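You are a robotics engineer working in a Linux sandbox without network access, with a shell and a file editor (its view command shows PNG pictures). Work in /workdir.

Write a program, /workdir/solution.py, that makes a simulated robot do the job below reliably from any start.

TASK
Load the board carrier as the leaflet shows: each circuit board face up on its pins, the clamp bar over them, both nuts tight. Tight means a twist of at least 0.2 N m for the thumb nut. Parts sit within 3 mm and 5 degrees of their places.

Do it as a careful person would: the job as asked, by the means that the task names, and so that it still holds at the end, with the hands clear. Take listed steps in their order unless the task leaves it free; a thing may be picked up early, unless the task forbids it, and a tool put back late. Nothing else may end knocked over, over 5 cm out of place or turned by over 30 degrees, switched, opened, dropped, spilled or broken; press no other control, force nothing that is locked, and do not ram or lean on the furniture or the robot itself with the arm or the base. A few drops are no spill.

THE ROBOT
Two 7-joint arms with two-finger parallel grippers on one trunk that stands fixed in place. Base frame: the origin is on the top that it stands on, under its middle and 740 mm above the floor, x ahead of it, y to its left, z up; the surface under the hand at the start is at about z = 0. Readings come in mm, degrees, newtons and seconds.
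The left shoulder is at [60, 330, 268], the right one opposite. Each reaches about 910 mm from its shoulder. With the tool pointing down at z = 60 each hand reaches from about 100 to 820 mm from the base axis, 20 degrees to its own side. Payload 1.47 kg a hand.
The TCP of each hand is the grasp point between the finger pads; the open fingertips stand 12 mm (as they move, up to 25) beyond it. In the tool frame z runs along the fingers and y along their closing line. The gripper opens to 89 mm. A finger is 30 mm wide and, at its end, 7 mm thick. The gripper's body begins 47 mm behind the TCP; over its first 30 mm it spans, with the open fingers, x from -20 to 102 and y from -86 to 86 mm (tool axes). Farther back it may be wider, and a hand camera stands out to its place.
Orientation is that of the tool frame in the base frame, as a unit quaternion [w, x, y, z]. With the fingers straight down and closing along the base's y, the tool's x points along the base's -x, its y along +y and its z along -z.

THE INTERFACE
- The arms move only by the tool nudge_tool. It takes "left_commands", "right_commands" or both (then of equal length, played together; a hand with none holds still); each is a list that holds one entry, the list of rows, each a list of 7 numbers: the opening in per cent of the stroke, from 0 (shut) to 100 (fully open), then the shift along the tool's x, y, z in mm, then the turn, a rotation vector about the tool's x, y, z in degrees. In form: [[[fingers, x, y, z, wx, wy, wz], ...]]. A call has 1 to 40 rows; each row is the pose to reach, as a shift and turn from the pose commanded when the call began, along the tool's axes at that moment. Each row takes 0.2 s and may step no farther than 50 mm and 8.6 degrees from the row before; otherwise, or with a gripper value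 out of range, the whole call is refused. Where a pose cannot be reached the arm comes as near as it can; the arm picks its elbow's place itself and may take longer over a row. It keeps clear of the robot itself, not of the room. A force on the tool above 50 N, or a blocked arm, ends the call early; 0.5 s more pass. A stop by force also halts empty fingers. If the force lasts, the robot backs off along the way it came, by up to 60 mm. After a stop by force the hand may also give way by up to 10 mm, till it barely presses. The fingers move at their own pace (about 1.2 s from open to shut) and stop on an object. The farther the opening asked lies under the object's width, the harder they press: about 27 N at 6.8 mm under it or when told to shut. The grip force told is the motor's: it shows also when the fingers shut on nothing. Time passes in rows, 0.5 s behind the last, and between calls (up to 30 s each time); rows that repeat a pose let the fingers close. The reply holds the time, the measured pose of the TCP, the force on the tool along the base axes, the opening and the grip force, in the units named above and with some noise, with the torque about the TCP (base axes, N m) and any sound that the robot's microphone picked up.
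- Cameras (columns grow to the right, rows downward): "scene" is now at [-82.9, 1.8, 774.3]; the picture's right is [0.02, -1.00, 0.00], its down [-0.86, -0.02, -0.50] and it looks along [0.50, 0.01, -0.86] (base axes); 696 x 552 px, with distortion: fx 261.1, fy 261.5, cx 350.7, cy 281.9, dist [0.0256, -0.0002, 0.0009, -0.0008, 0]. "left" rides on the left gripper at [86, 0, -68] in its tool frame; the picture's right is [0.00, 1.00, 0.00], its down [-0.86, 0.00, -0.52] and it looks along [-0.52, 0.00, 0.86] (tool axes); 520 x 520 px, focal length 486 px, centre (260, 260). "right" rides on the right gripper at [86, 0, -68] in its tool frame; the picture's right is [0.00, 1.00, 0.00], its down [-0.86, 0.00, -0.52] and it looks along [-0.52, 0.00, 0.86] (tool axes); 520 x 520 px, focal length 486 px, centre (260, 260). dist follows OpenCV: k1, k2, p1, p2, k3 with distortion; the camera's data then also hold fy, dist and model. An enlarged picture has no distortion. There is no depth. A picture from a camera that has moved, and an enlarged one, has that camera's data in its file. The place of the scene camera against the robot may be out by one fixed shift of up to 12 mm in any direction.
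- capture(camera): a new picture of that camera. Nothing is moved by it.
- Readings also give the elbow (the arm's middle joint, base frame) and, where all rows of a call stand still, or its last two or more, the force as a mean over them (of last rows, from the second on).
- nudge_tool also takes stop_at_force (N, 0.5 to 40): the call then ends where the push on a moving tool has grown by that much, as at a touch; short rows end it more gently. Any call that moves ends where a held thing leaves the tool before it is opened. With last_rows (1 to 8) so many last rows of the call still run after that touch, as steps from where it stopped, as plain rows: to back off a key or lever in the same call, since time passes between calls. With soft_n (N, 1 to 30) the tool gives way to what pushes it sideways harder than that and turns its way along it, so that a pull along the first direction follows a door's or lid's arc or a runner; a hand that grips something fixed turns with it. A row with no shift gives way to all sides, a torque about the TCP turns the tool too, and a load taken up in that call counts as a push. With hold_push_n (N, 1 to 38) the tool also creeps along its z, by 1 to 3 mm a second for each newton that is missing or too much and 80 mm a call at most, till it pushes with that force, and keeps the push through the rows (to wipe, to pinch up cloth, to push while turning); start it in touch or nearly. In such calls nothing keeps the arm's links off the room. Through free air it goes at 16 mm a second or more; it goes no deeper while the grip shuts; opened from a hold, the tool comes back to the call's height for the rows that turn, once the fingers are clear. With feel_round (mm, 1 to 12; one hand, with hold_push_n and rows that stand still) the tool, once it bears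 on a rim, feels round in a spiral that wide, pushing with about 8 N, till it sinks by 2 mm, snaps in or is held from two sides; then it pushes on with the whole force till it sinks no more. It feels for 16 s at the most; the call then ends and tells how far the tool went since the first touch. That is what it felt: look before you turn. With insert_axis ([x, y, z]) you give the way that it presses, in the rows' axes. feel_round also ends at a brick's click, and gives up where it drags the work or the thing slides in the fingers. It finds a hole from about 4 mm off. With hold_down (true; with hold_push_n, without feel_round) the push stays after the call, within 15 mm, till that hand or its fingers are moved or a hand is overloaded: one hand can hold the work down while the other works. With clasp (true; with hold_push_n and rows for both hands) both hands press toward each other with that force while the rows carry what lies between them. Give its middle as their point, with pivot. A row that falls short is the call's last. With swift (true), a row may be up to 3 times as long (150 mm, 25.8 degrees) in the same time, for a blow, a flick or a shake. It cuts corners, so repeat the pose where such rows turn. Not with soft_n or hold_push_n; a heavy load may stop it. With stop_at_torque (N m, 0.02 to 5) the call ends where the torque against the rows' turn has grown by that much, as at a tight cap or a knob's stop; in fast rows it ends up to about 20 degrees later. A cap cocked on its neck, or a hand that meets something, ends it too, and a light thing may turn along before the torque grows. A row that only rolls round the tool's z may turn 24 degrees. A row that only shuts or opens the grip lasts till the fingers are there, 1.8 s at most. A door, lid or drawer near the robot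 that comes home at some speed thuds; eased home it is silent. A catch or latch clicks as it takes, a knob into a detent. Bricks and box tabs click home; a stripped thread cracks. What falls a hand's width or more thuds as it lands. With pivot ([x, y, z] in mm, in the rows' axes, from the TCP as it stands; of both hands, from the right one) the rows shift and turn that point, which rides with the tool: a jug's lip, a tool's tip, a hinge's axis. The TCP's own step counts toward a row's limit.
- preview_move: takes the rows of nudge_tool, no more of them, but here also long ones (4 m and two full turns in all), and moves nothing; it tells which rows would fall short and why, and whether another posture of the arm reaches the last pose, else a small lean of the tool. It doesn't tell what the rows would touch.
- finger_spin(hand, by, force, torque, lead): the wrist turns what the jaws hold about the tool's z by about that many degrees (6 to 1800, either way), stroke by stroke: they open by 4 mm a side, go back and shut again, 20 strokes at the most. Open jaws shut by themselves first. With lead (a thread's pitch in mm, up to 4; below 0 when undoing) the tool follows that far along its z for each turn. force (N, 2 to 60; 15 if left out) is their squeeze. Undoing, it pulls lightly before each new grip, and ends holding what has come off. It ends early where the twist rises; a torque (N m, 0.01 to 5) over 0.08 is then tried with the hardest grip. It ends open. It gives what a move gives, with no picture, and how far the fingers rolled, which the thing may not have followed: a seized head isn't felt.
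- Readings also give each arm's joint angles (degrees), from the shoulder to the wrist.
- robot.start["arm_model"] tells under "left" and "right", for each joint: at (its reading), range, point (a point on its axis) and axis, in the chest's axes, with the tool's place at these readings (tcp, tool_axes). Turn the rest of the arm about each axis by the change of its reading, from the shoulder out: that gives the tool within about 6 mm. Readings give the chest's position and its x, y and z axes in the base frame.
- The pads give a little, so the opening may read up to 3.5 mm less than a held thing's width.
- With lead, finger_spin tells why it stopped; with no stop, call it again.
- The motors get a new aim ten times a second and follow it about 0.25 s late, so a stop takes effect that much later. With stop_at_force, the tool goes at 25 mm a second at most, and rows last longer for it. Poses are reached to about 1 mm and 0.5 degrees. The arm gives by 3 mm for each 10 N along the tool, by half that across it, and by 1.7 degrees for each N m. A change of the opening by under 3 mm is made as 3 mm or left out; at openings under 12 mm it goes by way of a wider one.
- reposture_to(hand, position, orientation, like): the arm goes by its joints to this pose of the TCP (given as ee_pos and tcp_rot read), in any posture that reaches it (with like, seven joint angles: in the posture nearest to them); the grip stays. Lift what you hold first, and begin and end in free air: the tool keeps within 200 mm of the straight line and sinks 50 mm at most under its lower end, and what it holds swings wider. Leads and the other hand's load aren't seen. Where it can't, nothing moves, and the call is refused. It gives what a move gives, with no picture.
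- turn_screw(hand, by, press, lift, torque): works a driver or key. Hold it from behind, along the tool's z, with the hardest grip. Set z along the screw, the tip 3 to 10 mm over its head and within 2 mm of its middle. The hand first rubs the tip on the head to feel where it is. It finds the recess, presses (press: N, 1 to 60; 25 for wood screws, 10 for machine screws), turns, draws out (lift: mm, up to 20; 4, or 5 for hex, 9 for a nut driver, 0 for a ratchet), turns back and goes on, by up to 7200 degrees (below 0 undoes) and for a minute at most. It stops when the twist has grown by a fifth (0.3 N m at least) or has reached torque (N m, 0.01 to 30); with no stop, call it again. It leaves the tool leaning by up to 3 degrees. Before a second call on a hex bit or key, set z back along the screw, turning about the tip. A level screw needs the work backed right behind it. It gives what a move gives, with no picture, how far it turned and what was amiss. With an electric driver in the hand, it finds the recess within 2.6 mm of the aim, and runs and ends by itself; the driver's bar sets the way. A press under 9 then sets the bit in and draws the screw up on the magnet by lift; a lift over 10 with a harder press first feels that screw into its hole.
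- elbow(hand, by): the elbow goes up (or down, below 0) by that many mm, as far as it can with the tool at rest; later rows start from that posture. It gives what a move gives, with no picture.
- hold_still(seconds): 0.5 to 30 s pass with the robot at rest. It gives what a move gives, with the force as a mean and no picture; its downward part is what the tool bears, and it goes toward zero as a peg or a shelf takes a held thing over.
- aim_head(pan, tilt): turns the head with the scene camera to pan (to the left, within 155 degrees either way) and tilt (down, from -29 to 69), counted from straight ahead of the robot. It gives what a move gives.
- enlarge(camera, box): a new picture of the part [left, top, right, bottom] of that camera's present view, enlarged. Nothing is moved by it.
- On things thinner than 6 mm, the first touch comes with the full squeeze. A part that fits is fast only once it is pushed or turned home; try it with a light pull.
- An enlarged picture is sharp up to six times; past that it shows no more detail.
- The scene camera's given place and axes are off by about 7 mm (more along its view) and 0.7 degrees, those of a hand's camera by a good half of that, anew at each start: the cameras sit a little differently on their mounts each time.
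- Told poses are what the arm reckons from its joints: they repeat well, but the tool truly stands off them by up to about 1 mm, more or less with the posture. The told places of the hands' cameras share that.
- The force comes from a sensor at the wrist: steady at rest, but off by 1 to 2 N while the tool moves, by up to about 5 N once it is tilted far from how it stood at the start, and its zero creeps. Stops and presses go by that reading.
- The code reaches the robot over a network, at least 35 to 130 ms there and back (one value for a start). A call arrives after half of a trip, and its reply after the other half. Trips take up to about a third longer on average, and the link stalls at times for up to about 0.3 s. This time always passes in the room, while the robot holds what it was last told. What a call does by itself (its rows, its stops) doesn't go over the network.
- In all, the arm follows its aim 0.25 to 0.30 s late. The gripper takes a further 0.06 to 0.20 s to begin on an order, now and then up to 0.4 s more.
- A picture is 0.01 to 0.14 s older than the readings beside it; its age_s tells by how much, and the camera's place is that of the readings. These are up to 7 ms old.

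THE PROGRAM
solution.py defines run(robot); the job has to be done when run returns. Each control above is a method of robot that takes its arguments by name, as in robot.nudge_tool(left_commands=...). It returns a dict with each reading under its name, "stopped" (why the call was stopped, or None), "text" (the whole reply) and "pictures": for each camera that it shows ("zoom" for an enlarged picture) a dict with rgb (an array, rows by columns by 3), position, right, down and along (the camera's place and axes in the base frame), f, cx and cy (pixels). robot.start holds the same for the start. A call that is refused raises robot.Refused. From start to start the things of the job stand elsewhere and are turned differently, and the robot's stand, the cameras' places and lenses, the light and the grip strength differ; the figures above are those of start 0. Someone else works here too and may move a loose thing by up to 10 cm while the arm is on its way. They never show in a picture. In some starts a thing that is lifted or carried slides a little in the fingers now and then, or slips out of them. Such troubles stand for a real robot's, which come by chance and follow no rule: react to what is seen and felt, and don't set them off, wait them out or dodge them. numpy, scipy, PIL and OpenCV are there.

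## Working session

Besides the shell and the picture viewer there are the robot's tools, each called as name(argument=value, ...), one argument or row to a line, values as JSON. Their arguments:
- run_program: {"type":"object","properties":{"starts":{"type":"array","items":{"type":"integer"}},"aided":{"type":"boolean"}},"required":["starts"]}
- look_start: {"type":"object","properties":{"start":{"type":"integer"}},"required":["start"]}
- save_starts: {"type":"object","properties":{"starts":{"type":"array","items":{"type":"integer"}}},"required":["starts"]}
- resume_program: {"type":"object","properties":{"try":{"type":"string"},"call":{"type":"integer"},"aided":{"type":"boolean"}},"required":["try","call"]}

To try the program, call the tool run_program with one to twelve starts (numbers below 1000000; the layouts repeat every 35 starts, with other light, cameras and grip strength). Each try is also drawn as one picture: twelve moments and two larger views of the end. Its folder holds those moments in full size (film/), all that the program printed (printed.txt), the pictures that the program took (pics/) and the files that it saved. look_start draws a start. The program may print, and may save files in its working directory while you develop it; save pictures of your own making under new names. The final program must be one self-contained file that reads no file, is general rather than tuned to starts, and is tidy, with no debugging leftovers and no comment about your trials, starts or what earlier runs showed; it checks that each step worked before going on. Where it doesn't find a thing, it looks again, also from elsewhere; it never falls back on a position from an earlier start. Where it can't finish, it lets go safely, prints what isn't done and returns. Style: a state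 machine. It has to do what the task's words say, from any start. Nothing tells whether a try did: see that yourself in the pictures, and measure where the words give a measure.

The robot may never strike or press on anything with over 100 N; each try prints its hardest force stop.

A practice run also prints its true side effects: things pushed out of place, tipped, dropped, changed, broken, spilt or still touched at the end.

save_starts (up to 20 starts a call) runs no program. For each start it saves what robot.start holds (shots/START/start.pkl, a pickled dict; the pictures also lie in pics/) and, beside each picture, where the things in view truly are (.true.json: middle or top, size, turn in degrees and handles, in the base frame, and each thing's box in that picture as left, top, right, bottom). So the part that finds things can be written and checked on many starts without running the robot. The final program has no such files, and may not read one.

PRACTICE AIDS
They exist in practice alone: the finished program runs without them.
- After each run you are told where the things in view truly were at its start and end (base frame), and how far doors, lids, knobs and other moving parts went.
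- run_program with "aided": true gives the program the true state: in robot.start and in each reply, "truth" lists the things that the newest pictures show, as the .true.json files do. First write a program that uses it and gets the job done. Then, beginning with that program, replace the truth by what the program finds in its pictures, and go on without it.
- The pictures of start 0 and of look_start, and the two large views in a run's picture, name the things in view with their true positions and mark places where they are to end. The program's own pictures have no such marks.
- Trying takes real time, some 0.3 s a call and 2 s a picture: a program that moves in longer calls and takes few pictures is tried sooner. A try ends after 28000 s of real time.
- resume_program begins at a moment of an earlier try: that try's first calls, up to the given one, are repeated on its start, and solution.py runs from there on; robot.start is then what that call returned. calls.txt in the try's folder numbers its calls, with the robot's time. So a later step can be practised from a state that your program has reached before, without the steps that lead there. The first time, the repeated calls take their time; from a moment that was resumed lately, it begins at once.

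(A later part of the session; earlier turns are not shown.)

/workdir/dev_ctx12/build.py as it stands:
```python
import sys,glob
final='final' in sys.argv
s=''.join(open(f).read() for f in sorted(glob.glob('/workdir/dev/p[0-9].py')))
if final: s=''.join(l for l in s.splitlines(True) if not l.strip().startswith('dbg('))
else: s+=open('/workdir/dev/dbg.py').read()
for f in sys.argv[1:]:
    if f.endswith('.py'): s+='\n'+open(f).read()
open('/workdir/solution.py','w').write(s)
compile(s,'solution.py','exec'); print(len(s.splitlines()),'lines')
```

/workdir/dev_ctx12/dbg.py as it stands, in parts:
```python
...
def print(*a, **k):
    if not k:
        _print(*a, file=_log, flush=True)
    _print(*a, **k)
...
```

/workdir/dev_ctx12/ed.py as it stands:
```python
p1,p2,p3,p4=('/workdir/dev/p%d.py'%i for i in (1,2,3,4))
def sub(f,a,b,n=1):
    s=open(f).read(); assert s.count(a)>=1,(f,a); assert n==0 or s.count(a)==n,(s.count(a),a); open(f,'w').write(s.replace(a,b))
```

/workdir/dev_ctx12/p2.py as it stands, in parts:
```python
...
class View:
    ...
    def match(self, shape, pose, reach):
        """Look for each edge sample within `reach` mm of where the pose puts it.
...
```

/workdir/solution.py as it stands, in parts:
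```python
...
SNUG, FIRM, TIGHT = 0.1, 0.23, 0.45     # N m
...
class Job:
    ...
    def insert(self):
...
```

```bash
cd /workdir && ls runs/051_start357 && tail -60 runs/051_start357/log.txt | cut -c1-220
```

```text
calls.txt
film
film.png
job000.pkl
job007.pkl
job032.pkl
job036.pkl
job042.pkl
job044.pkl
job049.pkl
job050.pkl
job054.pkl
job060.pkl
job062.pkl
job067.pkl
job068.pkl
job072.pkl
job078.pkl
job080.pkl
job085.pkl
job086.pkl
job090.pkl
job096.pkl
job099.pkl
job104.pkl
job105.pkl
job109.pkl
job115.pkl
job117.pkl
job122.pkl
job123.pkl
job127.pkl
job133.pkl
job136.pkl
job144.pkl
job145.pkl
job151.pkl
job157.pkl
job159.pkl
job164.pkl
job165.pkl
job169.pkl
job175.pkl
job178.pkl
job183.pkl
job184.pkl
job189.pkl
job193.pkl
job199.pkl
job201.pkl
job206.pkl
job207.pkl
job211.pkl
job217.pkl
job219.pkl
job223.pkl
job251.pkl
job252.pkl
job257.pkl
job263.pkl
job269.pkl
job274.pkl
job280.pkl
job282.pkl
job286.pkl
job346.pkl
job347.pkl
job351.pkl
job355.pkl
job396.pkl
job397.pkl
job401.pkl
job405.pkl
job412.pkl
job413.pkl
log.txt
pics
printed.txt
solution.py
v001_scene.pkl
v002_scene.pkl
v003_scene.pkl
v003_scene_carrier.jpg
v004_scene.pkl
v005_right.pkl
v005_right_carrier.jpg
v006_right.pkl
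v007_right.pkl
v008_right.pkl
v009_left.pkl
v009_left_carrier.jpg
v010_left.pkl
v011_left.pkl
v012_left.pkl
v013_left.pkl
v013_left_narrow.jpg
v014_left.pkl
v014_left_between.jpg
v015_left.pkl
v015_left_carrier.jpg
v015_left_held.jpg
v016_left.pkl
v016_left_carrier.jpg
v016_left_placed.jpg
v017_left.pkl
v017_left_large.jpg
v018_left.pkl
v018_left_between.jpg
v019_left.pkl
v019_left_carrier.jpg
v019_left_held.jpg
v020_left.pkl
v020_left_carrier.jpg
v020_left_placed.jpg
v021_left.pkl
v021_left_small.jpg
v022_left.pkl
v022_left_between.jpg
v023_left.pkl
v023_left_carrier.jpg
v023_left_held.jpg
v024_left.pkl
v024_left_carrier.jpg
v024_left_placed.jpg
v025_left.pkl
v025_left_square.jpg
v026_left.pkl
v026_left_between.jpg
v027_left.pkl
v027_left_carrier.jpg
v027_left_held.jpg
v028_left.pkl
v028_left_carrier.jpg
v028_left_placed.jpg
v029_left.pkl
v029_left_square.jpg
v030_left.pkl
v030_left_between.jpg
v031_left.pkl
v031_left_carrier.jpg
v031_left_held.jpg
v032_left.pkl
v032_left_carrier.jpg
v032_left_placed.jpg
v033_left.pkl
v033_left_narrow.jpg
v034_left.pkl
v034_left_between.jpg
v035_left.pkl
v035_left_carrier.jpg
v035_left_held.jpg
v036_left.pkl
v036_left_held.jpg
v037_left.pkl
v037_left_carrier.jpg
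v037_left_placed.jpg
v038_right.pkl
v038_right_large.jpg
v039_right.pkl
v039_right_between.jpg
v040_right.pkl
v040_right_carrier.jpg
v040_right_held.jpg
v041_right.pkl
v041_right_carrier.jpg
v041_right_placed.jpg
v042_right.pkl
v042_right_small.jpg
v043_right.pkl
v043_right_between.jpg
v044_right.pkl
v044_right_carrier.jpg
v044_right_held.jpg
v045_right.pkl
v045_right_carrier.jpg
v045_right_placed.jpg
v046_scene.pkl
v047_scene.pkl
v048_scene.pkl
v048_scene_carrier.jpg
v049_scene.pkl
v050_right.pkl
v050_right_bar.jpg
v051_right.pkl
v051_right_between.jpg
v052_right.pkl
v052_right_carrier.jpg
v052_right_held.jpg
v053_right.pkl
v053_right_carrier.jpg
v053_right_placed.jpg
v054_right.pkl
v054_right_nut.jpg
v055_right.pkl
v055_right_between.jpg
v056_right.pkl
v056_right_carrier.jpg
v056_right_held.jpg
v057_right.pkl
v057_right_carrier.jpg
v057_right_placed.jpg
v058_left.pkl
v058_left_nut.jpg
v059_left.pkl
v059_left_between.jpg
v060_right.pkl
v060_right_nut.jpg
v061_right.pkl
v061_right_between.jpg
v062_right.pkl
v062_right_carrier.jpg
v062_right_held.jpg
v063_right.pkl
v063_right_carrier.jpg
v063_right_placed.jpg
v064_right.pkl
v064_right_nut.jpg
v065_right.pkl
v065_right_between.jpg
v066_right.pkl
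v066_right_carrier.jpg
v066_right_placed.jpg
v067_right.pkl
v067_right_nut.jpg
v068_right.pkl
v068_right_between.jpg
v069_right.pkl
v069_right_carrier.jpg
v069_right_placed.jpg
   roll 6 [386.7  28.6  65.5] tilt 0.36 o 26.9 21.9 F [-0.4 -0.4  0.2] T [0.   0.21 0.02] q [ 54.  17.  -7. 125.   3.  38. -29.] 
   roll 6 [386.7  28.6  65.4] tilt 0.23 o 26.9 21.6 F [-1.8 -0.4  0.4] T [-0.07  0.06  0.06] q [ 55.  17.  -8. 124.   3.  39. -23.] 
   roll 6 [386.8  29.   65.4] tilt 0.26 o 26.5 21.0 F [-1.6 -0.4  0.5] T [0.   0.04 0.02] q [ 56.  17.  -8. 125.   4.  38. -17.] 
   roll 6 [386.9  29.1  65.5] tilt 0.11 o 26.0 20.1 F [0.5 0.3 0. ] T [ 0.02  0.08 -0.01] q [ 57.  17.  -9. 125.   4.  38. -12.] 
   roll 6 [386.2  28.4  65.5] tilt 0.00 o 25.2 18.2 F [-1.7 -0.4  0.7] T [0.01 0.16 0.03] q [ 57.  17. -10. 125.   4.  38.  -6.] 
   roll 6 [386.1  28.5  65.5] tilt 0.11 o 25.2 17.7 F [-2.3 -0.3  0.5] T [0.02 0.14 0.08] q [ 58.  17. -10. 125.   5.  38.  -0.] 
   roll 6 [386.1  28.7  65.5] tilt 0.16 o 24.8 17.4 F [-2.8 -0.1  0.3] T [0.   0.02 0.12] q [ 59.  17. -11. 125.   5.  39.   5.] 
   roll 6 [386.   28.8  65.5] tilt 0.16 o 24.8 18.1 F [-3.  -0.4  0.9] T [0.02 0.09 0.06] q [ 60.  17. -12. 124.   6.  39.  11.] 
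   roll 6 [386.   28.9  65.4] tilt 0.26 o 24.8 17.8 F [-2.7 -0.3  0.8] T [-0.01  0.13  0.08] q [ 60.  18. -13. 124.   6.  39.  17.] 
   roll 6 [386.   28.9  65.4] tilt 0.26 o 24.8 17.9 F [-2.7 -0.5  0.9] T [0.   0.14 0.11] q [ 64.  18. -16. 124.   8.  39.  22.] 
   roll 6 [385.9  29.   65.4] tilt 0.26 o 24.8 18.0 F [-2.9 -0.1  0.7] T [-0.01  0.08  0.1 ] q [ 64.  18. -17. 124.   8.  39.  28.] 
   roll 6 [385.9  29.1  65.4] tilt 0.23 o 25.2 18.0 F [-2.8  0.9  0.5] T [0.08 0.13 0.12] q [ 65.  18. -18. 124.   8.  39.  33.] 
   roll 6 [385.9  29.2  65.4] tilt 0.16 o 25.2 17.9 F [-2.8  1.5  0.1] T [0.02 0.08 0.11] q [ 66.  18. -18. 124.   9.  39.  39.] 
   roll 6 [385.9  29.3  65.4] tilt 0.16 o 25.2 18.0 F [-3.4  0.4  0.8] T [0.16 0.08 0.13] q [ 67.  18. -19. 124.   9.  39.  44.] 
   roll 6 [385.9  29.4  65.3] tilt 0.00 o 25.2 17.4 F [-3.   0.8  0.5] T [0.08 0.09 0.14] q [ 67.  18. -20. 124.  10.  39.  50.] 
   roll 6 [386.   29.4  65.3] tilt 0.11 o 25.2 18.4 F [-3.   1.6  0.4] T [0.06 0.1  0.14] q [ 68.  18. -21. 125.  10.  39.  56.] 
   roll 6 [386.1  29.6  65.2] tilt 0.36 o 25.2 18.7 F [-1.9  2.7  0.1] T [ 0.03 -0.02  0.18] q [ 69.  18. -21. 125.  11.  39.  61.] 
   roll 6 [386.2  29.7  65.2] tilt 0.16 o 25.2 18.0 F [-3.1  1.  -0.1] T [0.11 0.03 0.19] q [ 70.  18. -22. 124.  11.  39.  67.] 
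   roll 6 [386.3  29.7  65.2] tilt 0.26 o 25.2 17.9 F [-3.5  0.3  0.6] T [0.06 0.05 0.22] q [ 70.  18. -23. 124.  12.  39.  72.] 
   roll 6 [386.3  29.8  65.2] tilt 0.16 o 25.2 17.7 F [-1.7  2.4 -0.3] T [0.08 0.09 0.2 ] q [ 71.  19. -24. 124.  12.  39.  78.] 
   roll 6 [386.4  29.8  65.1] tilt 0.26 o 25.2 18.1 F [-1.7  2.4  0.1] T [0.08 0.13 0.18] q [ 72.  19. -25. 124.  13.  39.  84.] 
   roll 6 [387.2  28.9  65.1] tilt 0.00 o 26.0 20.0 F [-1.8  1.2  0. ] T [ 0.07 -0.04  0.23] q [ 73.  19. -26. 124.  13.  39.  90.] 
   wound 534.761331863779 True
   grip 35.0 -> 35.3 0.0 F [ 0.3 -0.2 -0.5] 
   move [388.2  29.2 124.6] err [-1.01 -1.15  0.92 -0.   -0.   -0.42] F [ 0.4 -0.2 -0.3] T [ 0.02  0.06 -0.01] o 35.3  
STATE VERIFY first nut t=685 call 396
   fit carrier v066_right [256.5   96.14  10.8 ] yaw 152.90 tilt 0.10 score 0.90 seen 0.44
   fit placed v066_right [387.35  29.07  53.45] yaw -80.81 tilt 0.11 score 0.75 seen 1.00
   placed 1.4797595085854238 0.11412757562416252 1.049031796594413
STATE CHOOSE first nut t=685 call 397
STATE APPROACH second nut t=685 call 397
   pick [(1.2, 'right', (90, 0, 0), 0.2), (1.4, 'right', (0, 0, 0), 0.2), (1.5, 'right', (60, 0, 0), 0.2), (1.6, 'right', (30, 0, 0), 0.2)]
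   grip 35.0 -> 35.3 0.2 F [ 0.3 -0.2 -0.2] 
   go right [127. 163. 126.] q [ 80.  12.   3. 119.  -1.  48.  20.] dq 1.7 err [-0.29  0.   -0.23 -0.25 -0.02 -0.03] 
   move [126.5 162.7 125.9] err [-0.03 -0.26  0.23 -0.25 -0.02  0.23] F [ 0.3 -0.3 -0.3] T [0.03 0.04 0.  ] o 35.3  
   cands v067_right [('nut', 127, 163, 53, 0, 0.78, 0.78), ('nut', 127, 163, 53, 0, 0.78, 0.78), ('nut', 127, 163, 53, 0, 0.78, 0.78), ('nut_leaning', 128, 166, 66, 0, 0.73, 0.7)]
   fit nut v067_right [127.36 162.52  52.6 ] yaw 152.89 tilt 0.00 score 0.78 seen 1.00
STATE GRASP second nut t=690 call 401
   move [127.4 162.5  90.1] err [-0.06 -0.12  0.03 -0.26 -0.02  0.22] F [ 0.3 -0.4 -0.1] T [0.05 0.03 0.  ] o 35.3  
   move [127.4 162.5  66.1] err [-0.16 -0.22  0.13 -0.26 -0.02  0.22] F [ 0.3 -0.4 -0.3] T [0.05 0.04 0.  ] o 35.3  
   fit between v068_right [127.17 162.4   52.86] yaw 152.92 tilt 0.02 score 0.75 seen 1.00
   bite 11.37577381666295
   grip 17.0 -> 26.9 20.1 F [ 0.2  0.2 -0.3] 
STATE WIND second nut t=698 call 405
   roll 6 [127.  162.3  66.3] tilt 0.26 o 26.5 19.5 F [-0.1  0.3 -0.2] T [-0.01  0.11 -0.04] q [ 79.  19.   4. 122.  -2.  40.  27.] 
   roll 6 [127.  162.4  66.3] tilt 0.26 o 26.0 18.7 F [ 0.5 -0.2  0.1] T [ 0.11  0.12 -0.09] q [ 79.  19.   3. 122.  -2.  40.  33.] 
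   roll 6 [127.  162.4  66.3] tilt 0.11 o 25.2 21.6 F [-0.7 -0.2 -0.2] T [-0.01 -0.08  0.05] q [ 80.  19.   2. 122.  -1.  40.  38.] 
   roll 6 [126.8 162.3  66.2] tilt 0.11 o 25.6 21.7 F [ 0.5 -0.6 -0.3] T [0.14 0.09 0.24] q [ 81.  19.   2. 122.  -1.  39.  44.] 
   roll 6 [126.8 162.3  66.2] tilt 0.11 o 26.5 23.1 F [0.2 0.9 0.3] T [0.13 0.05 0.26] q [ 82.  19.   1. 122.  -0.  39.  49.] 
   wound 30.0 True
   grip 35.0 -> 35.7 0.1 F [ 0.2 -0.3  0.1] 
   move [127.4 162.5 126. ] err [ 0.14 -0.22  0.71 -0.14  0.08  0.12] F [ 0.4 -0.5 -0.3] T [0.06 0.05 0.  ] o 35.7  
STATE VERIFY second nut t=706 call 412
   fit carrier v069_right [257.16  95.24  10.36] yaw 152.82 tilt 0.06 score 0.96 seen 0.21
   fit placed v069_right [127.42 162.57  53.04] yaw 123.99 tilt 0.14 score 0.78 seen 1.00
   placed 1.2589120082445922 0.1406394702988946 1.0804645623777134
STATE CHOOSE second nut t=706 call 413
STATE FINISH second nut t=706 call 413
   go right [ 493. -254.  478.] q [ 70.   0. -60.  75.   0. 105.   0.] dq 10.3 err [-0.44  0.64 -0.26  0.12 -0.11  0.02] 
The carrier is loaded.
```

```bash
cd /workdir && sed -n 1,78p dev/p4.py && sed -n 765,900p dev/p4.py
```

```text
# ---------------------------------------------------------------- the job

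@dataclass
class Handling:
    """How a part that lies in a certain way is found and taken."""
    tops: tuple             # heights at which its top may be found, the usual one first
    lying: tuple            # the spread of a fit when it lies free
    good: float             # the score from which it is believed to be seen
    fair: float             # and from which it is believed to be still there
    yaws: dict              # of the hand against the part, and what each costs
    depth: float            # of the fingertips under its top
    floor: float            # the deepest that the corner of a leaning fingertip may go
    least: float            # the least bite that holds it
    leans: tuple = (0, 15, -15, 28, -28)    # of the hand, the best first; above 0 its camera rises
    shifts: tuple = (0,)    # of the fingertips from its middle, along the tool's x
    aside: float = 0.0      # how far along the tool's x the camera looks at it from
    entry: float = 0.0      # how far over its seat it meets the pins or studs
    gripped: tuple = ANYHOW     # the spread of a fit when it is held in the usual grip
    flip: tuple = ()        # if it lies the wrong way: the roll and the lean of the hand that tip it over
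    handicap: float = 0.0   # by how much it must outscore the other ways of lying


BAR_TOP = PAD_TOP + BOARD_THICK + BAR_THICK
BOARD = Handling((REST_TOP + BOARD_THICK, BOARD_THICK, PIN_TOP), ANYHOW, 0.7, 0.55,
                 {90: 0, -90: 0, 0: 3, 180: 3}, 7.5, 10, 1, shifts=(0, 8, -8, 16, -16),
                 entry=PIN_TOP - PAD_TOP, gripped=(0.7, 20, 8, 12, 4, 1.5))
BAR = Handling((BAR_THICK, BAR_TOP), (20, 20, 8, 0.1, 3, 20), 0.78, 0.7, {0: 0, 180: 0}, 9, 9, 2, aside=110,
               entry=STUD_TOP - BAR_TOP + BAR_THICK, gripped=(0.01, 20, 8, 0.1, 12, 20))
ROLLED_BAR = replace(BAR, tops=(20, 40), lying=(20, 20, 8, 5, 3, 20), good=0.7, fair=0.55, flip=(0, 0),
                     handicap=0.05)
NUT = Handling((NUT_TALL, NUT_TALL + BAR_TOP), (20, 20, 8, 0.1, 0.1, 20), 0.74, 0.52,
               dict.fromkeys(range(0, 360, 30), 0), 11.5, 15, 3, entry=STUD_TOP - BAR_TOP)
FALLEN_NUT = replace(NUT, leans=(-28, -15, 0, 15), flip=(0, 62))
LYING_NUT = replace(FALLEN_NUT, tops=(2 * HEAD_RADIUS, 42, 60), lying=(20, 20, 8, 0.1, 0.1, 40),
                    yaws={0: 0}, depth=24, floor=26, least=9, shifts=(3,))
HANDLING = {
    **dict.fromkeys(BOARD_SIZES, BOARD),
    **{f'{kind} overturned': replace(BOARD, good=0.88, fair=0.6, leans=(-28, -22), flip=(0, 80), handicap=0.35)
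       for kind in BOARD_SIZES},
    'bar': BAR,
    'bar askew': ROLLED_BAR,
    'bar on its edge': replace(ROLLED_BAR, good=0.8, handicap=0.08),
    'bar on its side': replace(BAR, tops=(28, 55), depth=12, floor=12, least=4, leans=(0,), flip=(40, 0),
                               handicap=0.1),
    'nut': NUT,
    'nut overturned': replace(FALLEN_NUT, depth=16.5, floor=18, least=6.5),
    'nut on its side': LYING_NUT,
    'nut leaning': replace(LYING_NUT, flip=(0, 38), handicap=0.05)}
LOOK_HEIGHT = 60.0
SAFE_HEIGHT = 110.0
PLAY = 9.0                  # by how much the fingers open wider than the part, and are told to shut narrower
# Points in a finger, from its opening of PLAY to its grip: across it, outward, and from its tip.
FINGER = np.array([(x, y, z) for x in range(-15, 16, 3) for y in (1, 6, 11.5, 18.5) for z in range(0, -31, -5)
                   if y < 12 or z <= -10])
PRESSES = [(0, 0), (25, 0), (55, -8), (70, -8)]    # leans and shifts of a hand that draws a part along
HELD = 0.52                 # the score from which a part that is felt between the fingers is also seen there
SEATED = 2.8                # how far over its seat a part may stop
BAR_THREADED = 7.5          # lower than this the bar is on both studs, and slides down once it is let go
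FEELS = [(0, 0, 0), (0, 0.7, 0), (0, -0.7, 0), (0.7, 0, 0), (-0.7, 0, 0), (0, 0, 0.3), (0, 0, -0.3),
         (1.6, 0, 0), (-1.6, 0, 0), (0, 1.6, 0), (0, -1.6, 0)]     # shifts and turns to try where it catches
PITCH = 1.0
SNUG, FIRM, TIGHT = 0.1, 0.23, 0.45     # N m
PATIENCE = 12               # setbacks in a row
MOST_TRIES = 30             # of going for one part
MOST_TIME = 3000.0


@dataclass
class Grip:
    way: tuple          # the hand's yaw, lean and shift
    pose: np.ndarray    # of the tool, in the part's frame
    width: float        # 0 for shut fingertips that press on its top
    endwise: bool       # a board is held by its ends
    grounded: bool      # the fingertips meet something before their full depth
    cost: float

        return State.HUNT

    def is_seated(self, view):
        part = self.part
        sighting = fit(part.shape, part.place, [view], part.handling.lying, 6.0)
        if sighting.score > part.handling.fair:
            view = view.without([carry(sighting.pose, part.shape.corners(2))])
        self.measure_carrier(view)
        distance, angle = part.off(sighting.pose, self.seat(part))
        dbg('fit', 'placed', part.shape, sighting, view)
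        dbg('print', 'placed', distance, angle, sighting.pose[2, 3] - self.seat(part)[2, 3])
        return (sighting.score > part.handling.fair and angle < 3.5
                and distance < {'nut': 3.5, 'bar': 6.0}.get(part.kind, 2.5))

    def verify(self):
        if not self.is_seated(self.arm.look()):
            self.part.tight = False
            raise Setback(f"the {self.part.name} isn't in its seat")
        self.part.done, self.setbacks = True, 0
        self.misses, self.unsearched, self.tried = [], [], []
        return State.CHOOSE

    # ------------------------------------------------------------ the nuts

    def regrip(self):
        """Open, roll back as far as there is room, and take the nut again."""
        arm, opening = self.arm, self.grip.opening
        arm.set_opening(opening)
        back = arm.free_roll(-1, opening, arm.posture)
        if back < 10 or arm.roll(-back)[1]:
            raise Setback(f'there is no room to turn the {self.part.name}')
        self.squeeze()

    def screw(self, limit, target):
        """Turn the nut on, by `limit` degrees at most, till its twist reaches the target.

        Strokes are long while it runs free and short once it bears. Fingers that ride up over its lobes
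        under a firm twist have given all that they can. Gives the angle, and whether the nut got there.
        """
        arm, gone, bearing_till = self.arm, 0.0, 25.0 * self.part.done
        twists, narrowest = [], arm.opening
        while gone < limit - 1:
            room = min(arm.free_roll(1, self.grip.opening, arm.posture), limit - gone)
            if room < min(15, limit - gone):
                self.regrip()
                narrowest = arm.opening
                continue
            if gone < bearing_till:
                angle, stopped = arm.roll(min(room, 6), PITCH)
            else:
                angle, stopped = arm.roll(room, PITCH, stop_at_torque=SNUG)
            if not self.is_gripped():
                raise Setback(f'the {self.part.name} has left the fingers')
            gone += max(angle, 1)
            twists.append(arm.reading('ft_torque')[2] - self.free_twist)
            narrowest = min(narrowest, arm.opening)
            if twists[-1] >= target or (arm.opening > narrowest + 1 and max(twists[-5:]) > FIRM):
                return gone, True
            if stopped or twists[-1] > SNUG / 2:
                bearing_till = gone + 25
        return gone, False

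    def wind(self):
        """Start the first nut, run the second one down, then tighten the two in turn."""
        nut, other = self.part, self.nuts[self.part is self.nuts[0]]
        turns_left = (nut.place[2, 3] - self.seat(nut)[2, 3]) / PITCH
        if not other.done:
            # A nut that is run down alone levers the bar off the other stud.
            self.screw(360 * min(4.5, turns_left - 1.5), SNUG)
        else:
            gone, home = self.screw(360 * (turns_left + 3), TIGHT if nut.done else SNUG)
            dbg('print', 'wound', gone, home)
            if not home:
                raise Setback(f"the {nut.name} doesn't get tight")
            nut.tight, other.tight = nut.done, other.tight and gone < 75
        nut.place = self.arm.pose @ self.in_hand
        self.let_go()
        return State.VERIFY

    # ------------------------------------------------------------ when something goes wrong

    def is_carrying(self):
        return self.arm is not None and len(self.arm.load) > 0 and self.is_gripped()

    def withdraw(self):
        """Take the hand up, open unless it still carries the part."""
        arm = self.arm
        if not self.is_carrying():
            if len(arm.load):
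                self.part.place = level(arm.pose @ self.in_hand, self.part.handling.tops[0])
                self.part.seen = False
                arm.load = arm.load[:0]
            if self.grip and arm.opening < self.grip.opening - 2:
                arm.set_opening(self.grip.opening)
        arm.rise(SAFE_HEIGHT)

    def recover(self):
        if self.arm:
            self.withdraw()
        if self.is_carrying() and self.setbacks % 2:
            return State.TURN_OVER if self.part.handling.flip else State.CARRY
        if self.is_carrying():
            return State.PUT_BACK
        return State.APPROACH if self.part and self.part.seen and self.setbacks % 3 else State.SURVEY

    def put_back(self):
        """Set the part down where it was taken or where it first lay, else on a clear spot."""
        arm, part = self.arm, self.part
        goals = [place for place in (part.place, part.home) if tilt_of(place) < 3]
        goals += [level(spot, part.shape.size[2]) for spot in islice(self.clear_spots(), 160)]
        self.set_down(next((goal for goal in goals if self.plan_delivery(
            arm, self.in_hand, self.grip.width, goal, arm.posture)[0]), part.home))
        self.reviewed = False
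        return State.SURVEY

    def finish(self):
        """Set down what is still held, take the hands away and tell what isn't done."""
        steps = [self.withdraw] if self.arm else []
        steps += [self.put_back] if self.is_carrying() else []
        for step in steps + [arm.park for arm in self.arms]:
            try:
                step()
            except Setback as setback:
                print(f'finish: {setback}')
        undone = [f"the {part.name} isn't in place" for part in self.parts if not part.done]
        undone += [f"the {nut.name} isn't tight" for nut in self.nuts if nut.done and not nut.tight]
        print('Not done: ' + '; '.join(undone) if undone else 'The carrier is loaded.')


def run(robot):
    Job(robot).run()
```

```bash
cd /workdir && cat runs/051_start357/printed.txt; ls runs | tail -15; grep -n "setback\|SETBACK\|isn't" runs/051_start350/log.txt | head
```

```text
The carrier is loaded.
050_start342
050_start346
050_start349
051_start350
051_start351
051_start354
051_start356
051_start357
051_start361
051_start365
051_start366
051_start371
051_start375
051_start379
051_start382
392:verify: the first nut isn't in its seat
```

```bash
cd /workdir && cat > dev/t_grip.py <<'EOF'
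import sys,re,glob
import numpy as np
out=[]
for R in sorted(glob.glob('runs/0[345]*_start*')):
    try: L=open(R+'/log.txt').read().split('\n')
    except Exception: continue
    g=[];T=[]
    for l in L:
        m=re.match(r'\s+roll (-?\d+) .* o ([\d.]+) ([\d.]+) F \[(.*?)\] T \[(.*?)\]',l)
        if m and int(m[1])>0:
            if float(m[2])<25.4: g.append(float(m[3]))
            T.append(float(m[5].split()[2]))
    if len(g)>5: out.append((round(float(np.median(g)),1),max(T),R))
out.sort()
for o in out[:14]: print(o)
print(len(out), out[-1])
EOF
python dev/t_grip.py; ls -d dev_*; grep -n "FIRM" dev_ctx11/p4.py 2>/dev/null; cat dev/resumes.py; cat dev/x11.py
```

```text
(17.0, 0.3, 'runs/031_start166')
(17.0, 0.41, 'runs/043_start291')
(18.0, 0.26, 'runs/051_start357')
(18.6, 0.36, 'runs/042_start269')
(19.1, 0.33, 'runs/051_start356')
(19.2, 0.38, 'runs/050_start346')
(19.6, 0.39, 'runs/042_start262')
(20.2, 0.34, 'runs/043_start286')
(20.2, 0.35, 'runs/051_start366')
(21.2, 0.38, 'runs/043_start309')
(21.6, 0.35, 'runs/030_start158')
(21.6, 0.39, 'runs/042_start278')
(21.8, 0.44, 'runs/050_start325')
(21.8, 0.46, 'runs/032_start222')
64 (27.4, 0.47, 'runs/030_start147')
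dev_ctx10
dev_ctx11
dev_ctx12
dev_ctx4
dev_ctx5
dev_ctx7
dev_ctx8
dev_ctx9
63:SNUG, FIRM, TIGHT = 0.1, 0.23, 0.45     # N m
809:            if twists[-1] >= target or (arm.opening > narrowest + 1 and np.sum(np.array(twists[-5:]) > FIRM) > 1):
"""python dev/resumes.py RUN:CALL[:STATE] ... -> dev/_resume.py that picks the dump by the clock"""
import sys,base64,zlib
blobs=[]
for a in sys.argv[1:]:
    run,call,*st=a.split(':')
    blobs.append((base64.b64encode(zlib.compress(open(f'/workdir/runs/{run}/job{int(call):03d}.pkl','rb').read())).decode(),st[0] if st else None))
open('/workdir/dev/_resume.py','w').write(f'''
def restore(robot):
    import base64,zlib
    start=dict(robot.start)
    if 'left_ee_pos' not in start: start=dict(robot.hold_still(seconds=0.5))
    ds=[(_pickle.loads(zlib.decompress(base64.b64decode(b))),s) for b,s in {blobs!r}]
    d,forced=min(ds,key=lambda x:abs(x[0]['readings']['clock']-start['clock'])+sum(np.abs(np.subtract(x[0]['readings'][k],start[k])).sum() for k in ('left_ee_pos','right_ee_pos')))
    _p('RESUMED',d['readings']['clock'],start['clock'])
    def chain_init(self,model,chest): self.__dict__.update(model)
    Chain.__init__=chain_init
    start['arm_model']=d.pop('model'); start.setdefault('chest position',[0,0,268])
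    start.setdefault('pictures',{{}})
    class Wrap:
        Refused=robot.Refused
        def __getattr__(s,k): return getattr(robot,k)
    w=Wrap(); w.start=start
    job=Job(w)
    job.rig.room.__dict__.update(d.pop('room'))
    for s,m in d.pop('arms').items(): job.rig.arms[s].__dict__.update(m)
    for p,q in zip(job.parts,d.pop('parts')): p.__dict__.update(q)
    i=d.pop('part'); job.part=None if i is None else job.parts[i]
    a=d.pop('arm'); job.arm=a and job.rig.arms[a]
    d.pop('readings',None); state=d.pop('state'); job.__dict__.update(d)
    job.grip=job.grip and Grip(**job.grip)
    return job,State[forced or state]
def run(robot):
    job,state=restore(robot); job.state=state; job.run()
''')
# practice: stop once the present part is in place
_verify=Job.verify
def _v(self):
    _verify(self); return State.FINISH
Job.verify=_v
```

```bash
cd /workdir && sed -n 380,425p runs/051_start350/log.txt | cut -c1-200; grep -n "^STATE" runs/051_start357/log.txt | tail -16
```

```text
   roll 6 [301.6 114.3  69.4] tilt 1.13 o 26.9 24.7 F [-0.3  0.4  0. ] T [-0.08 -0.31  0.03] q [ 56. -10. -15. 157.  -6.  33. -59.] 
   roll 6 [301.7 114.3  69.4] tilt 1.06 o 26.9 24.4 F [-0.6  0.5  0.2] T [-0.06 -0.2   0.07] q [ 56. -10. -15. 157.  -6.  33. -64.] 
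   roll 6 [301.7 114.2  69.4] tilt 1.40 o 26.9 23.7 F [2.1 0.6 0. ] T [-0.08 -0.16  0.08] q [ 57. -10. -16. 157.  -7.  33. -70.] 
   roll 6 [301.8 114.2  69.4] tilt 1.15 o 26.9 24.0 F [3.4 0.7 0.1] T [ 0.02 -0.04  0.09] q [ 58. -10. -16. 157.  -7.  33. -76.] 
   roll 6 [301.8 114.1  69.3] tilt 1.31 o 26.9 24.7 F [3.3 0.9 0. ] T [ 0.05 -0.09  0.09] q [ 58. -10. -17. 157.  -7.  33. -82.] 
   roll 6 [301.8 113.9  69.4] tilt 1.24 o 26.9 24.0 F [ 3.   0.4 -0.1] T [ 0.08 -0.08  0.1 ] q [ 59. -10. -17. 157.  -7.  33. -88.] 
   grip 35.0 -> 35.3 0.0 F [-0.2  0.4  0. ] 
   move [302.1 111.5 129.4] err [-0.61  1.65  0.1  -0.25 -0.36 -0.14] F [-0.3  0.2  0. ] T [-0.02 -0.04  0.  ] o 34.8  
STATE VERIFY first nut t=356 call 238
   fit carrier v057_left [324.97 -30.38  10.82] yaw -80.76 tilt 0.07 score 0.83 seen 0.20
   fit placed v057_left [301.36 113.83  57.04] yaw 94.66 tilt 2.11 score 0.83 seen 1.00
   placed 4.623101481232395 2.112514193246984 4.619128712500242
verify: the first nut isn't in its seat
STATE RECOVER first nut t=356 call 239
STATE APPROACH first nut t=356 call 239
   pick [(-1.4, 'left', (150, 0, 0), 0.2), (-1.1, 'left', (180, 0, 0), 0.2), (-1.1, 'left', (120, 0, 0), 0.2), (-0.8, 'left', (90, 0, 0), 0.2)]
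   grip 35.0 -> 34.8 0.0 F [-0.3  0.3  0.1] 
   go left [301. 111. 130.] q [ 52. -19.  -9. 153.  -7.  47. 120.] dq 3.9 err [ 0.33 -0.01 -0.29  0.07  0.12 -0.16] 
   move [300.5 111.5 129.6] err [ 0.09  0.21  0.3   0.16  0.19 -0.07] F [-0.4  0.3  0.2] T [-0.04 -0.06  0.  ] o 35.3  
   cands v058_left [('nut', 302, 113, 57, 2, 0.88, 0.88), ('nut', 302, 113, 57, 2, 0.87, 0.87), ('nut', 302, 113, 57, 0, 0.83, 0.83), ('nut_leaning', 303, 118, 73, 0, 0.82, 0.72)]
   fit nut v058_left [301.74 113.17  56.92] yaw 106.56 tilt 0.00 score 0.88 seen 1.00
STATE GRASP first nut t=364 call 243
   move [301.7 113.2  94.4] err [0.06 0.13 0.11 0.03 0.16 0.02] F [-0.4  0.4  0.2] T [-0.05 -0.06  0.01] o 34.8  
   move [301.7 113.2  70.4] err [-0.04 -0.37  0.51  0.03  0.16  0.02] F [-0.2  0.3  0.3] T [-0.04 -0.03  0.01] o 34.8  
   fit between v059_left [301.8  113.3   57.09] yaw 101.89 tilt 0.02 score 0.75 seen 1.00
   bite 11.031836035750485
   grip 17.0 -> 25.9 21.8 F [-1.3  0.2  0.2] 
STATE WIND first nut t=372 call 247
   roll 270 [302.1 113.5  69.8] tilt 0.26 o 24.7 26.5 F [2.  3.9 0.2] T [-0.05 -0.05  0.01] q [  84.  -14.  -44.  158.  -17.   33. -144.] 
   grip 35.0 -> 35.3 0.0 F [-0.3  0.5  0.3] 
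   roll -295 [301.5 112.8  69.9] tilt 0.16 o 35.3 0.0 F [-0.1  0.3  0. ] T [-0.03 -0.01 -0.01] q [ 43. -10.  -1. 158.  -0.  32. 139.] 
   grip 17.0 -> 26.9 24.1 F [0.4 0.3 0.2] 
   roll 290 [302.  113.4  69.2] tilt 0.26 o 26.9 24.4 F [2.2 3.3 0.3] T [-0.05 -0.06  0.02] q [  81.  -13.  -42.  158.  -16.   33. -140.] 
   roll 15 [301.9 113.3  69.2] tilt 0.36 o 26.9 25.0 F [2.6 1.4 0.2] T [-0.06 -0.05  0.02] q [  83.  -13.  -44.  158.  -17.   33. -154.] 
   grip 35.0 -> 34.8 0.1 F [-0.3  0.4  0.2] 
   roll -305 [301.5 113.3  69. ] tilt 0.23 o 34.8 0.1 F [-0.3  0.3  0.1] T [-0.04 -0.03  0.01] q [ 44. -10.  -2. 158.  -1.  32. 139.] 
   grip 17.0 -> 26.9 24.8 F [0.  0.4 0.2] 
   roll 290 [301.8 113.6  67.9] tilt 0.23 o 26.9 24.6 F [-0.9  1.8  1.1] T [-0.21 -0.06  0.02] q [  82.  -13.  -43.  158.  -16.   33. -140.] 
   roll 15 [301.7 113.5  67.8] tilt 0.16 o 26.9 24.7 F [-0.3 -0.7  0.2] T [ 0.1  -0.05 -0.03] q [  84.  -13.  -45.  158.  -17.   33. -154.] 
   grip 35.0 -> 34.8 0.2 F [-0.4  0.4  0.3] 
   roll -305 [301.5 113.2  68. ] tilt 0.11 o 34.8 0.0 F [-0.2  0.2  0.2] T [-0.01 -0.04 -0.01] q [ 43. -10.  -2. 158.  -0.  32. 139.] 
   grip 17.0 -> 25.7 22.7 F [0.3 0.3 0.5] 
   roll 201 [301.4 113.6  67.5] tilt 0.16 o 25.2 27.1 F [-0.1  3.7  1.6] T [-0.01 -0.01  0.03] q [ 69. -11. -29. 158. -10.  32. -55.] 
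   grip 35.0 -> 35.3 0.1 F [-0.3  0.1  0.2] 
   move [301.7 113.2 127.4] err [-0.14  0.33  0.21 -0.02 -0.16  0.17] F [-0.3  0.2  0.3] T [-0.02 -0.05 -0.01] o 35.3  
STATE VERIFY first nut t=414 call 264
445:STATE CARRY second nut t=478 call 280
448:STATE INSERT second nut t=481 call 282
456:STATE WIND second nut t=486 call 286
519:STATE VERIFY second nut t=612 call 346
523:STATE CHOOSE second nut t=612 call 347
524:STATE APPROACH first nut t=612 call 347
531:STATE GRASP first nut t=621 call 351
537:STATE WIND first nut t=628 call 355
581:STATE VERIFY first nut t=685 call 396
585:STATE CHOOSE first nut t=685 call 397
586:STATE APPROACH second nut t=685 call 397
593:STATE GRASP second nut t=690 call 401
599:STATE WIND second nut t=698 call 405
608:STATE VERIFY second nut t=706 call 412
612:STATE CHOOSE second nut t=706 call 413
613:STATE FINISH second nut t=706 call 413
```

```bash
cd /workdir && python - <<'EOF'
import sys
sys.path.insert(0,'/workdir/dev')
from ed import *
sub(p4, """            if twists[-1] >= target or (arm.opening > narrowest + 1 and max(twists[-5:]) > FIRM):
                return gone, True
""", """            past_peak = max(twists[-5:]) > max(FIRM, twists[-1])
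            if twists[-1] >= target or (past_peak and arm.opening > narrowest + 1):
                return gone, True
""")
sub(p4, """        Strokes are long while it runs free and short once it bears. Fingers that ride up over its lobes
        under a firm twist have given all that they can. Gives the angle, and whether the nut got there.
""", """        Strokes are long while it runs free and short once it bears. Fingers that ride up over its lobes,
        past a firm twist, have given all that they can. Gives the angle, and whether the nut got there.
""")
EOF
python dev/resumes.py 051_start357:355 && python dev/build.py dev/_resume.py && grep -n "past_peak" solution.py
```

```text
1990 lines
1816:            past_peak = max(twists[-5:]) > max(FIRM, twists[-1])
1817:            if twists[-1] >= target or (past_peak and arm.opening > narrowest + 1):
```

resume_program(
  try="051_start357",
  call=355,
)

```text
start 357: the program ran to its end; ended at 717 s after 65 calls; force stops 0; side effects: none; picture: runs/052_start357/film.png
truly, at the start (base frame, mm): board carrier middle [257.0, 97.0, 20.0], turned 153.0 degrees; narrow circuit board middle [382.0, 402.0, 16.0], turned -90.0 degrees; large circuit board middle [259.0, -200.0, 16.0], turned -70.0 degrees; small circuit board middle [286.0, 402.0, 16.0], turned -90.0 degrees; square circuit board middle [382.0, 318.0, 16.0], turned -90.0 degrees; square circuit board middle [349.0, -167.0, 16.0], turned 110.0 degrees; narrow circuit board middle [287.0, -279.0, 16.0], turned 110.0 degrees; large circuit board middle [286.0, 318.0, 16.0], turned 90.0 degrees; small circuit board middle [378.0, -246.0, 16.0], turned 110.0 degrees; clamp bar middle [490.0, 94.0, 6.0], turned -86.0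 degrees; thumb nut middle [538.0, 372.0, 9.0], turned 33.0 degrees; thumb nut middle [534.0, -221.0, 9.0], turned -178.0 degrees; leaflet middle [650.0, 76.0, 133.0], turned -84.0 degrees; board rest middle [318.0, -223.0, 8.0], turned -70.0 degrees; board rest middle [334.0, 360.0, 8.0], turned -90.0 degrees
truly, at the end (base frame, mm): board carrier middle [257.0, 96.0, 20.0], turned 153.0 degrees; narrow circuit board middle [334.0, 7.0, 22.0], turned 153.0 degrees; large circuit board middle [272.0, 39.0, 22.0], turned 153.0 degrees; small circuit board middle [215.0, 81.0, 22.0], turned 153.0 degrees; square circuit board middle [152.0, 113.0, 22.0], turned 153.0 degrees; square circuit board middle [362.0, 79.0, 22.0], turned -27.0 degrees; narrow circuit board middle [305.0, 121.0, 22.0], turned -27.0 degrees; large circuit board middle [242.0, 153.0, 22.0], turned -27.0 degrees; small circuit board middle [176.0, 175.0, 22.0], turned -27.0 degrees; clamp bar middle [257.0, 96.0, 29.0], turned -27.0 degrees; thumb nut middle [127.0, 163.0, 43.0], turned 21.0 degrees; thumb nut middle [387.0, 29.0, 44.0], turned -23.0 degrees
The carrier is loaded.
```

```bash
cd /workdir && sed -n '/STATE WIND/,$p' runs/052_start357/log.txt | grep "roll\|STATE\|wound" | sed 's/ q \[.*//' | tail -32
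```

```text
   roll 6 [386.5  28.7  64.9] tilt 0.16 o 24.8 17.7 F [-4.  -0.8 -0.1] T [0.1  0.24 0.09]
   roll 6 [386.5  28.9  65. ] tilt 0.16 o 24.8 17.3 F [-4.2 -0.5 -0.1] T [0.04 0.18 0.15]
   roll 6 [386.4  29.   65. ] tilt 0.26 o 24.8 17.7 F [-4.1 -1.   0. ] T [0.08 0.2  0.09]
   roll 6 [386.4  29.1  64.9] tilt 0.26 o 24.8 17.7 F [-3.6  1.2  0.2] T [0.02 0.17 0.05]
   roll 6 [386.4  29.1  65. ] tilt 0.16 o 24.8 17.9 F [-3.5  1.1  0. ] T [0.05 0.2  0.1 ]
   roll 6 [386.4  29.2  64.9] tilt 0.23 o 25.2 17.6 F [-3.9  1.1 -0.1] T [0.04 0.19 0.08]
   roll 6 [386.5  29.2  64.9] tilt 0.26 o 25.2 17.5 F [-4.   0.9  0.2] T [0.18 0.06 0.09]
   roll 6 [386.5  29.2  64.9] tilt 0.23 o 25.2 18.2 F [-3.6  0.7 -0.3] T [0.14 0.09 0.14]
   roll 6 [386.5  29.3  64.9] tilt 0.11 o 25.2 18.3 F [-4.1  1.4 -0.3] T [0.07 0.01 0.2 ]
   roll 6 [386.5  29.3  64.9] tilt 0.26 o 25.2 18.0 F [-3.3  1.  -0.2] T [0.16 0.09 0.14]
   roll 6 [386.5  29.4  64.9] tilt 0.16 o 25.2 18.8 F [-4.   0.4  0.1] T [0.09 0.06 0.17]
   roll 6 [386.6  29.4  64.9] tilt 0.26 o 25.2 18.2 F [-3.3  1.7 -0.3] T [0.06 0.01 0.13]
   roll 6 [386.6  29.3  65.1] tilt 0.00 o 25.2 18.7 F [-3.1  1.5 -0.3] T [0.04 0.1  0.15]
   roll 6 [386.7  29.3  65.1] tilt 0.00 o 25.2 18.4 F [-3.3  1.5  0. ] T [0.07 0.05 0.19]
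   roll 6 [386.7  29.3  65. ] tilt 0.16 o 25.2 17.9 F [-2.8  0.7  0. ] T [0.09 0.11 0.23]
   roll 6 [386.8  29.3  65. ] tilt 0.32 o 25.2 18.3 F [-0.9  2.8 -0.2] T [0.04 0.05 0.2 ]
   roll 6 [387.4  28.8  64.8] tilt 0.16 o 26.0 19.4 F [-1.8  0.8  0. ] T [0.09 0.09 0.15]
   wound 536.5509908835384 True
STATE VERIFY first nut t=693 call 47
STATE CHOOSE first nut t=693 call 48
STATE APPROACH second nut t=693 call 48
STATE GRASP second nut t=698 call 52
STATE WIND second nut t=705 call 56
   roll 6 [127.1 162.2  66.1] tilt 0.16 o 26.5 19.0 F [ 0.  -0.5  0.1] T [ 0.03 -0.1  -0.06]
   roll 6 [127.1 162.2  66.1] tilt 0.11 o 26.0 18.1 F [ 0.  -0.2 -0.1] T [0.05 0.04 0.01]
   roll 6 [127.1 162.2  66. ] tilt 0.11 o 25.2 20.9 F [ 0.  -0.1 -0.2] T [ 0.07  0.08 -0.11]
   roll 6 [126.9 162.1  66. ] tilt 0.11 o 25.6 22.3 F [1.  0.2 0. ] T [0.09 0.1  0.35]
   roll 6 [126.8 162.2  66. ] tilt 0.16 o 26.5 23.1 F [ 0.1 -1.4  1.1] T [0.17 0.09 0.25]
   wound 30.0 True
STATE VERIFY second nut t=715 call 63
STATE CHOOSE second nut t=715 call 64
STATE FINISH second nut t=715 call 64
```

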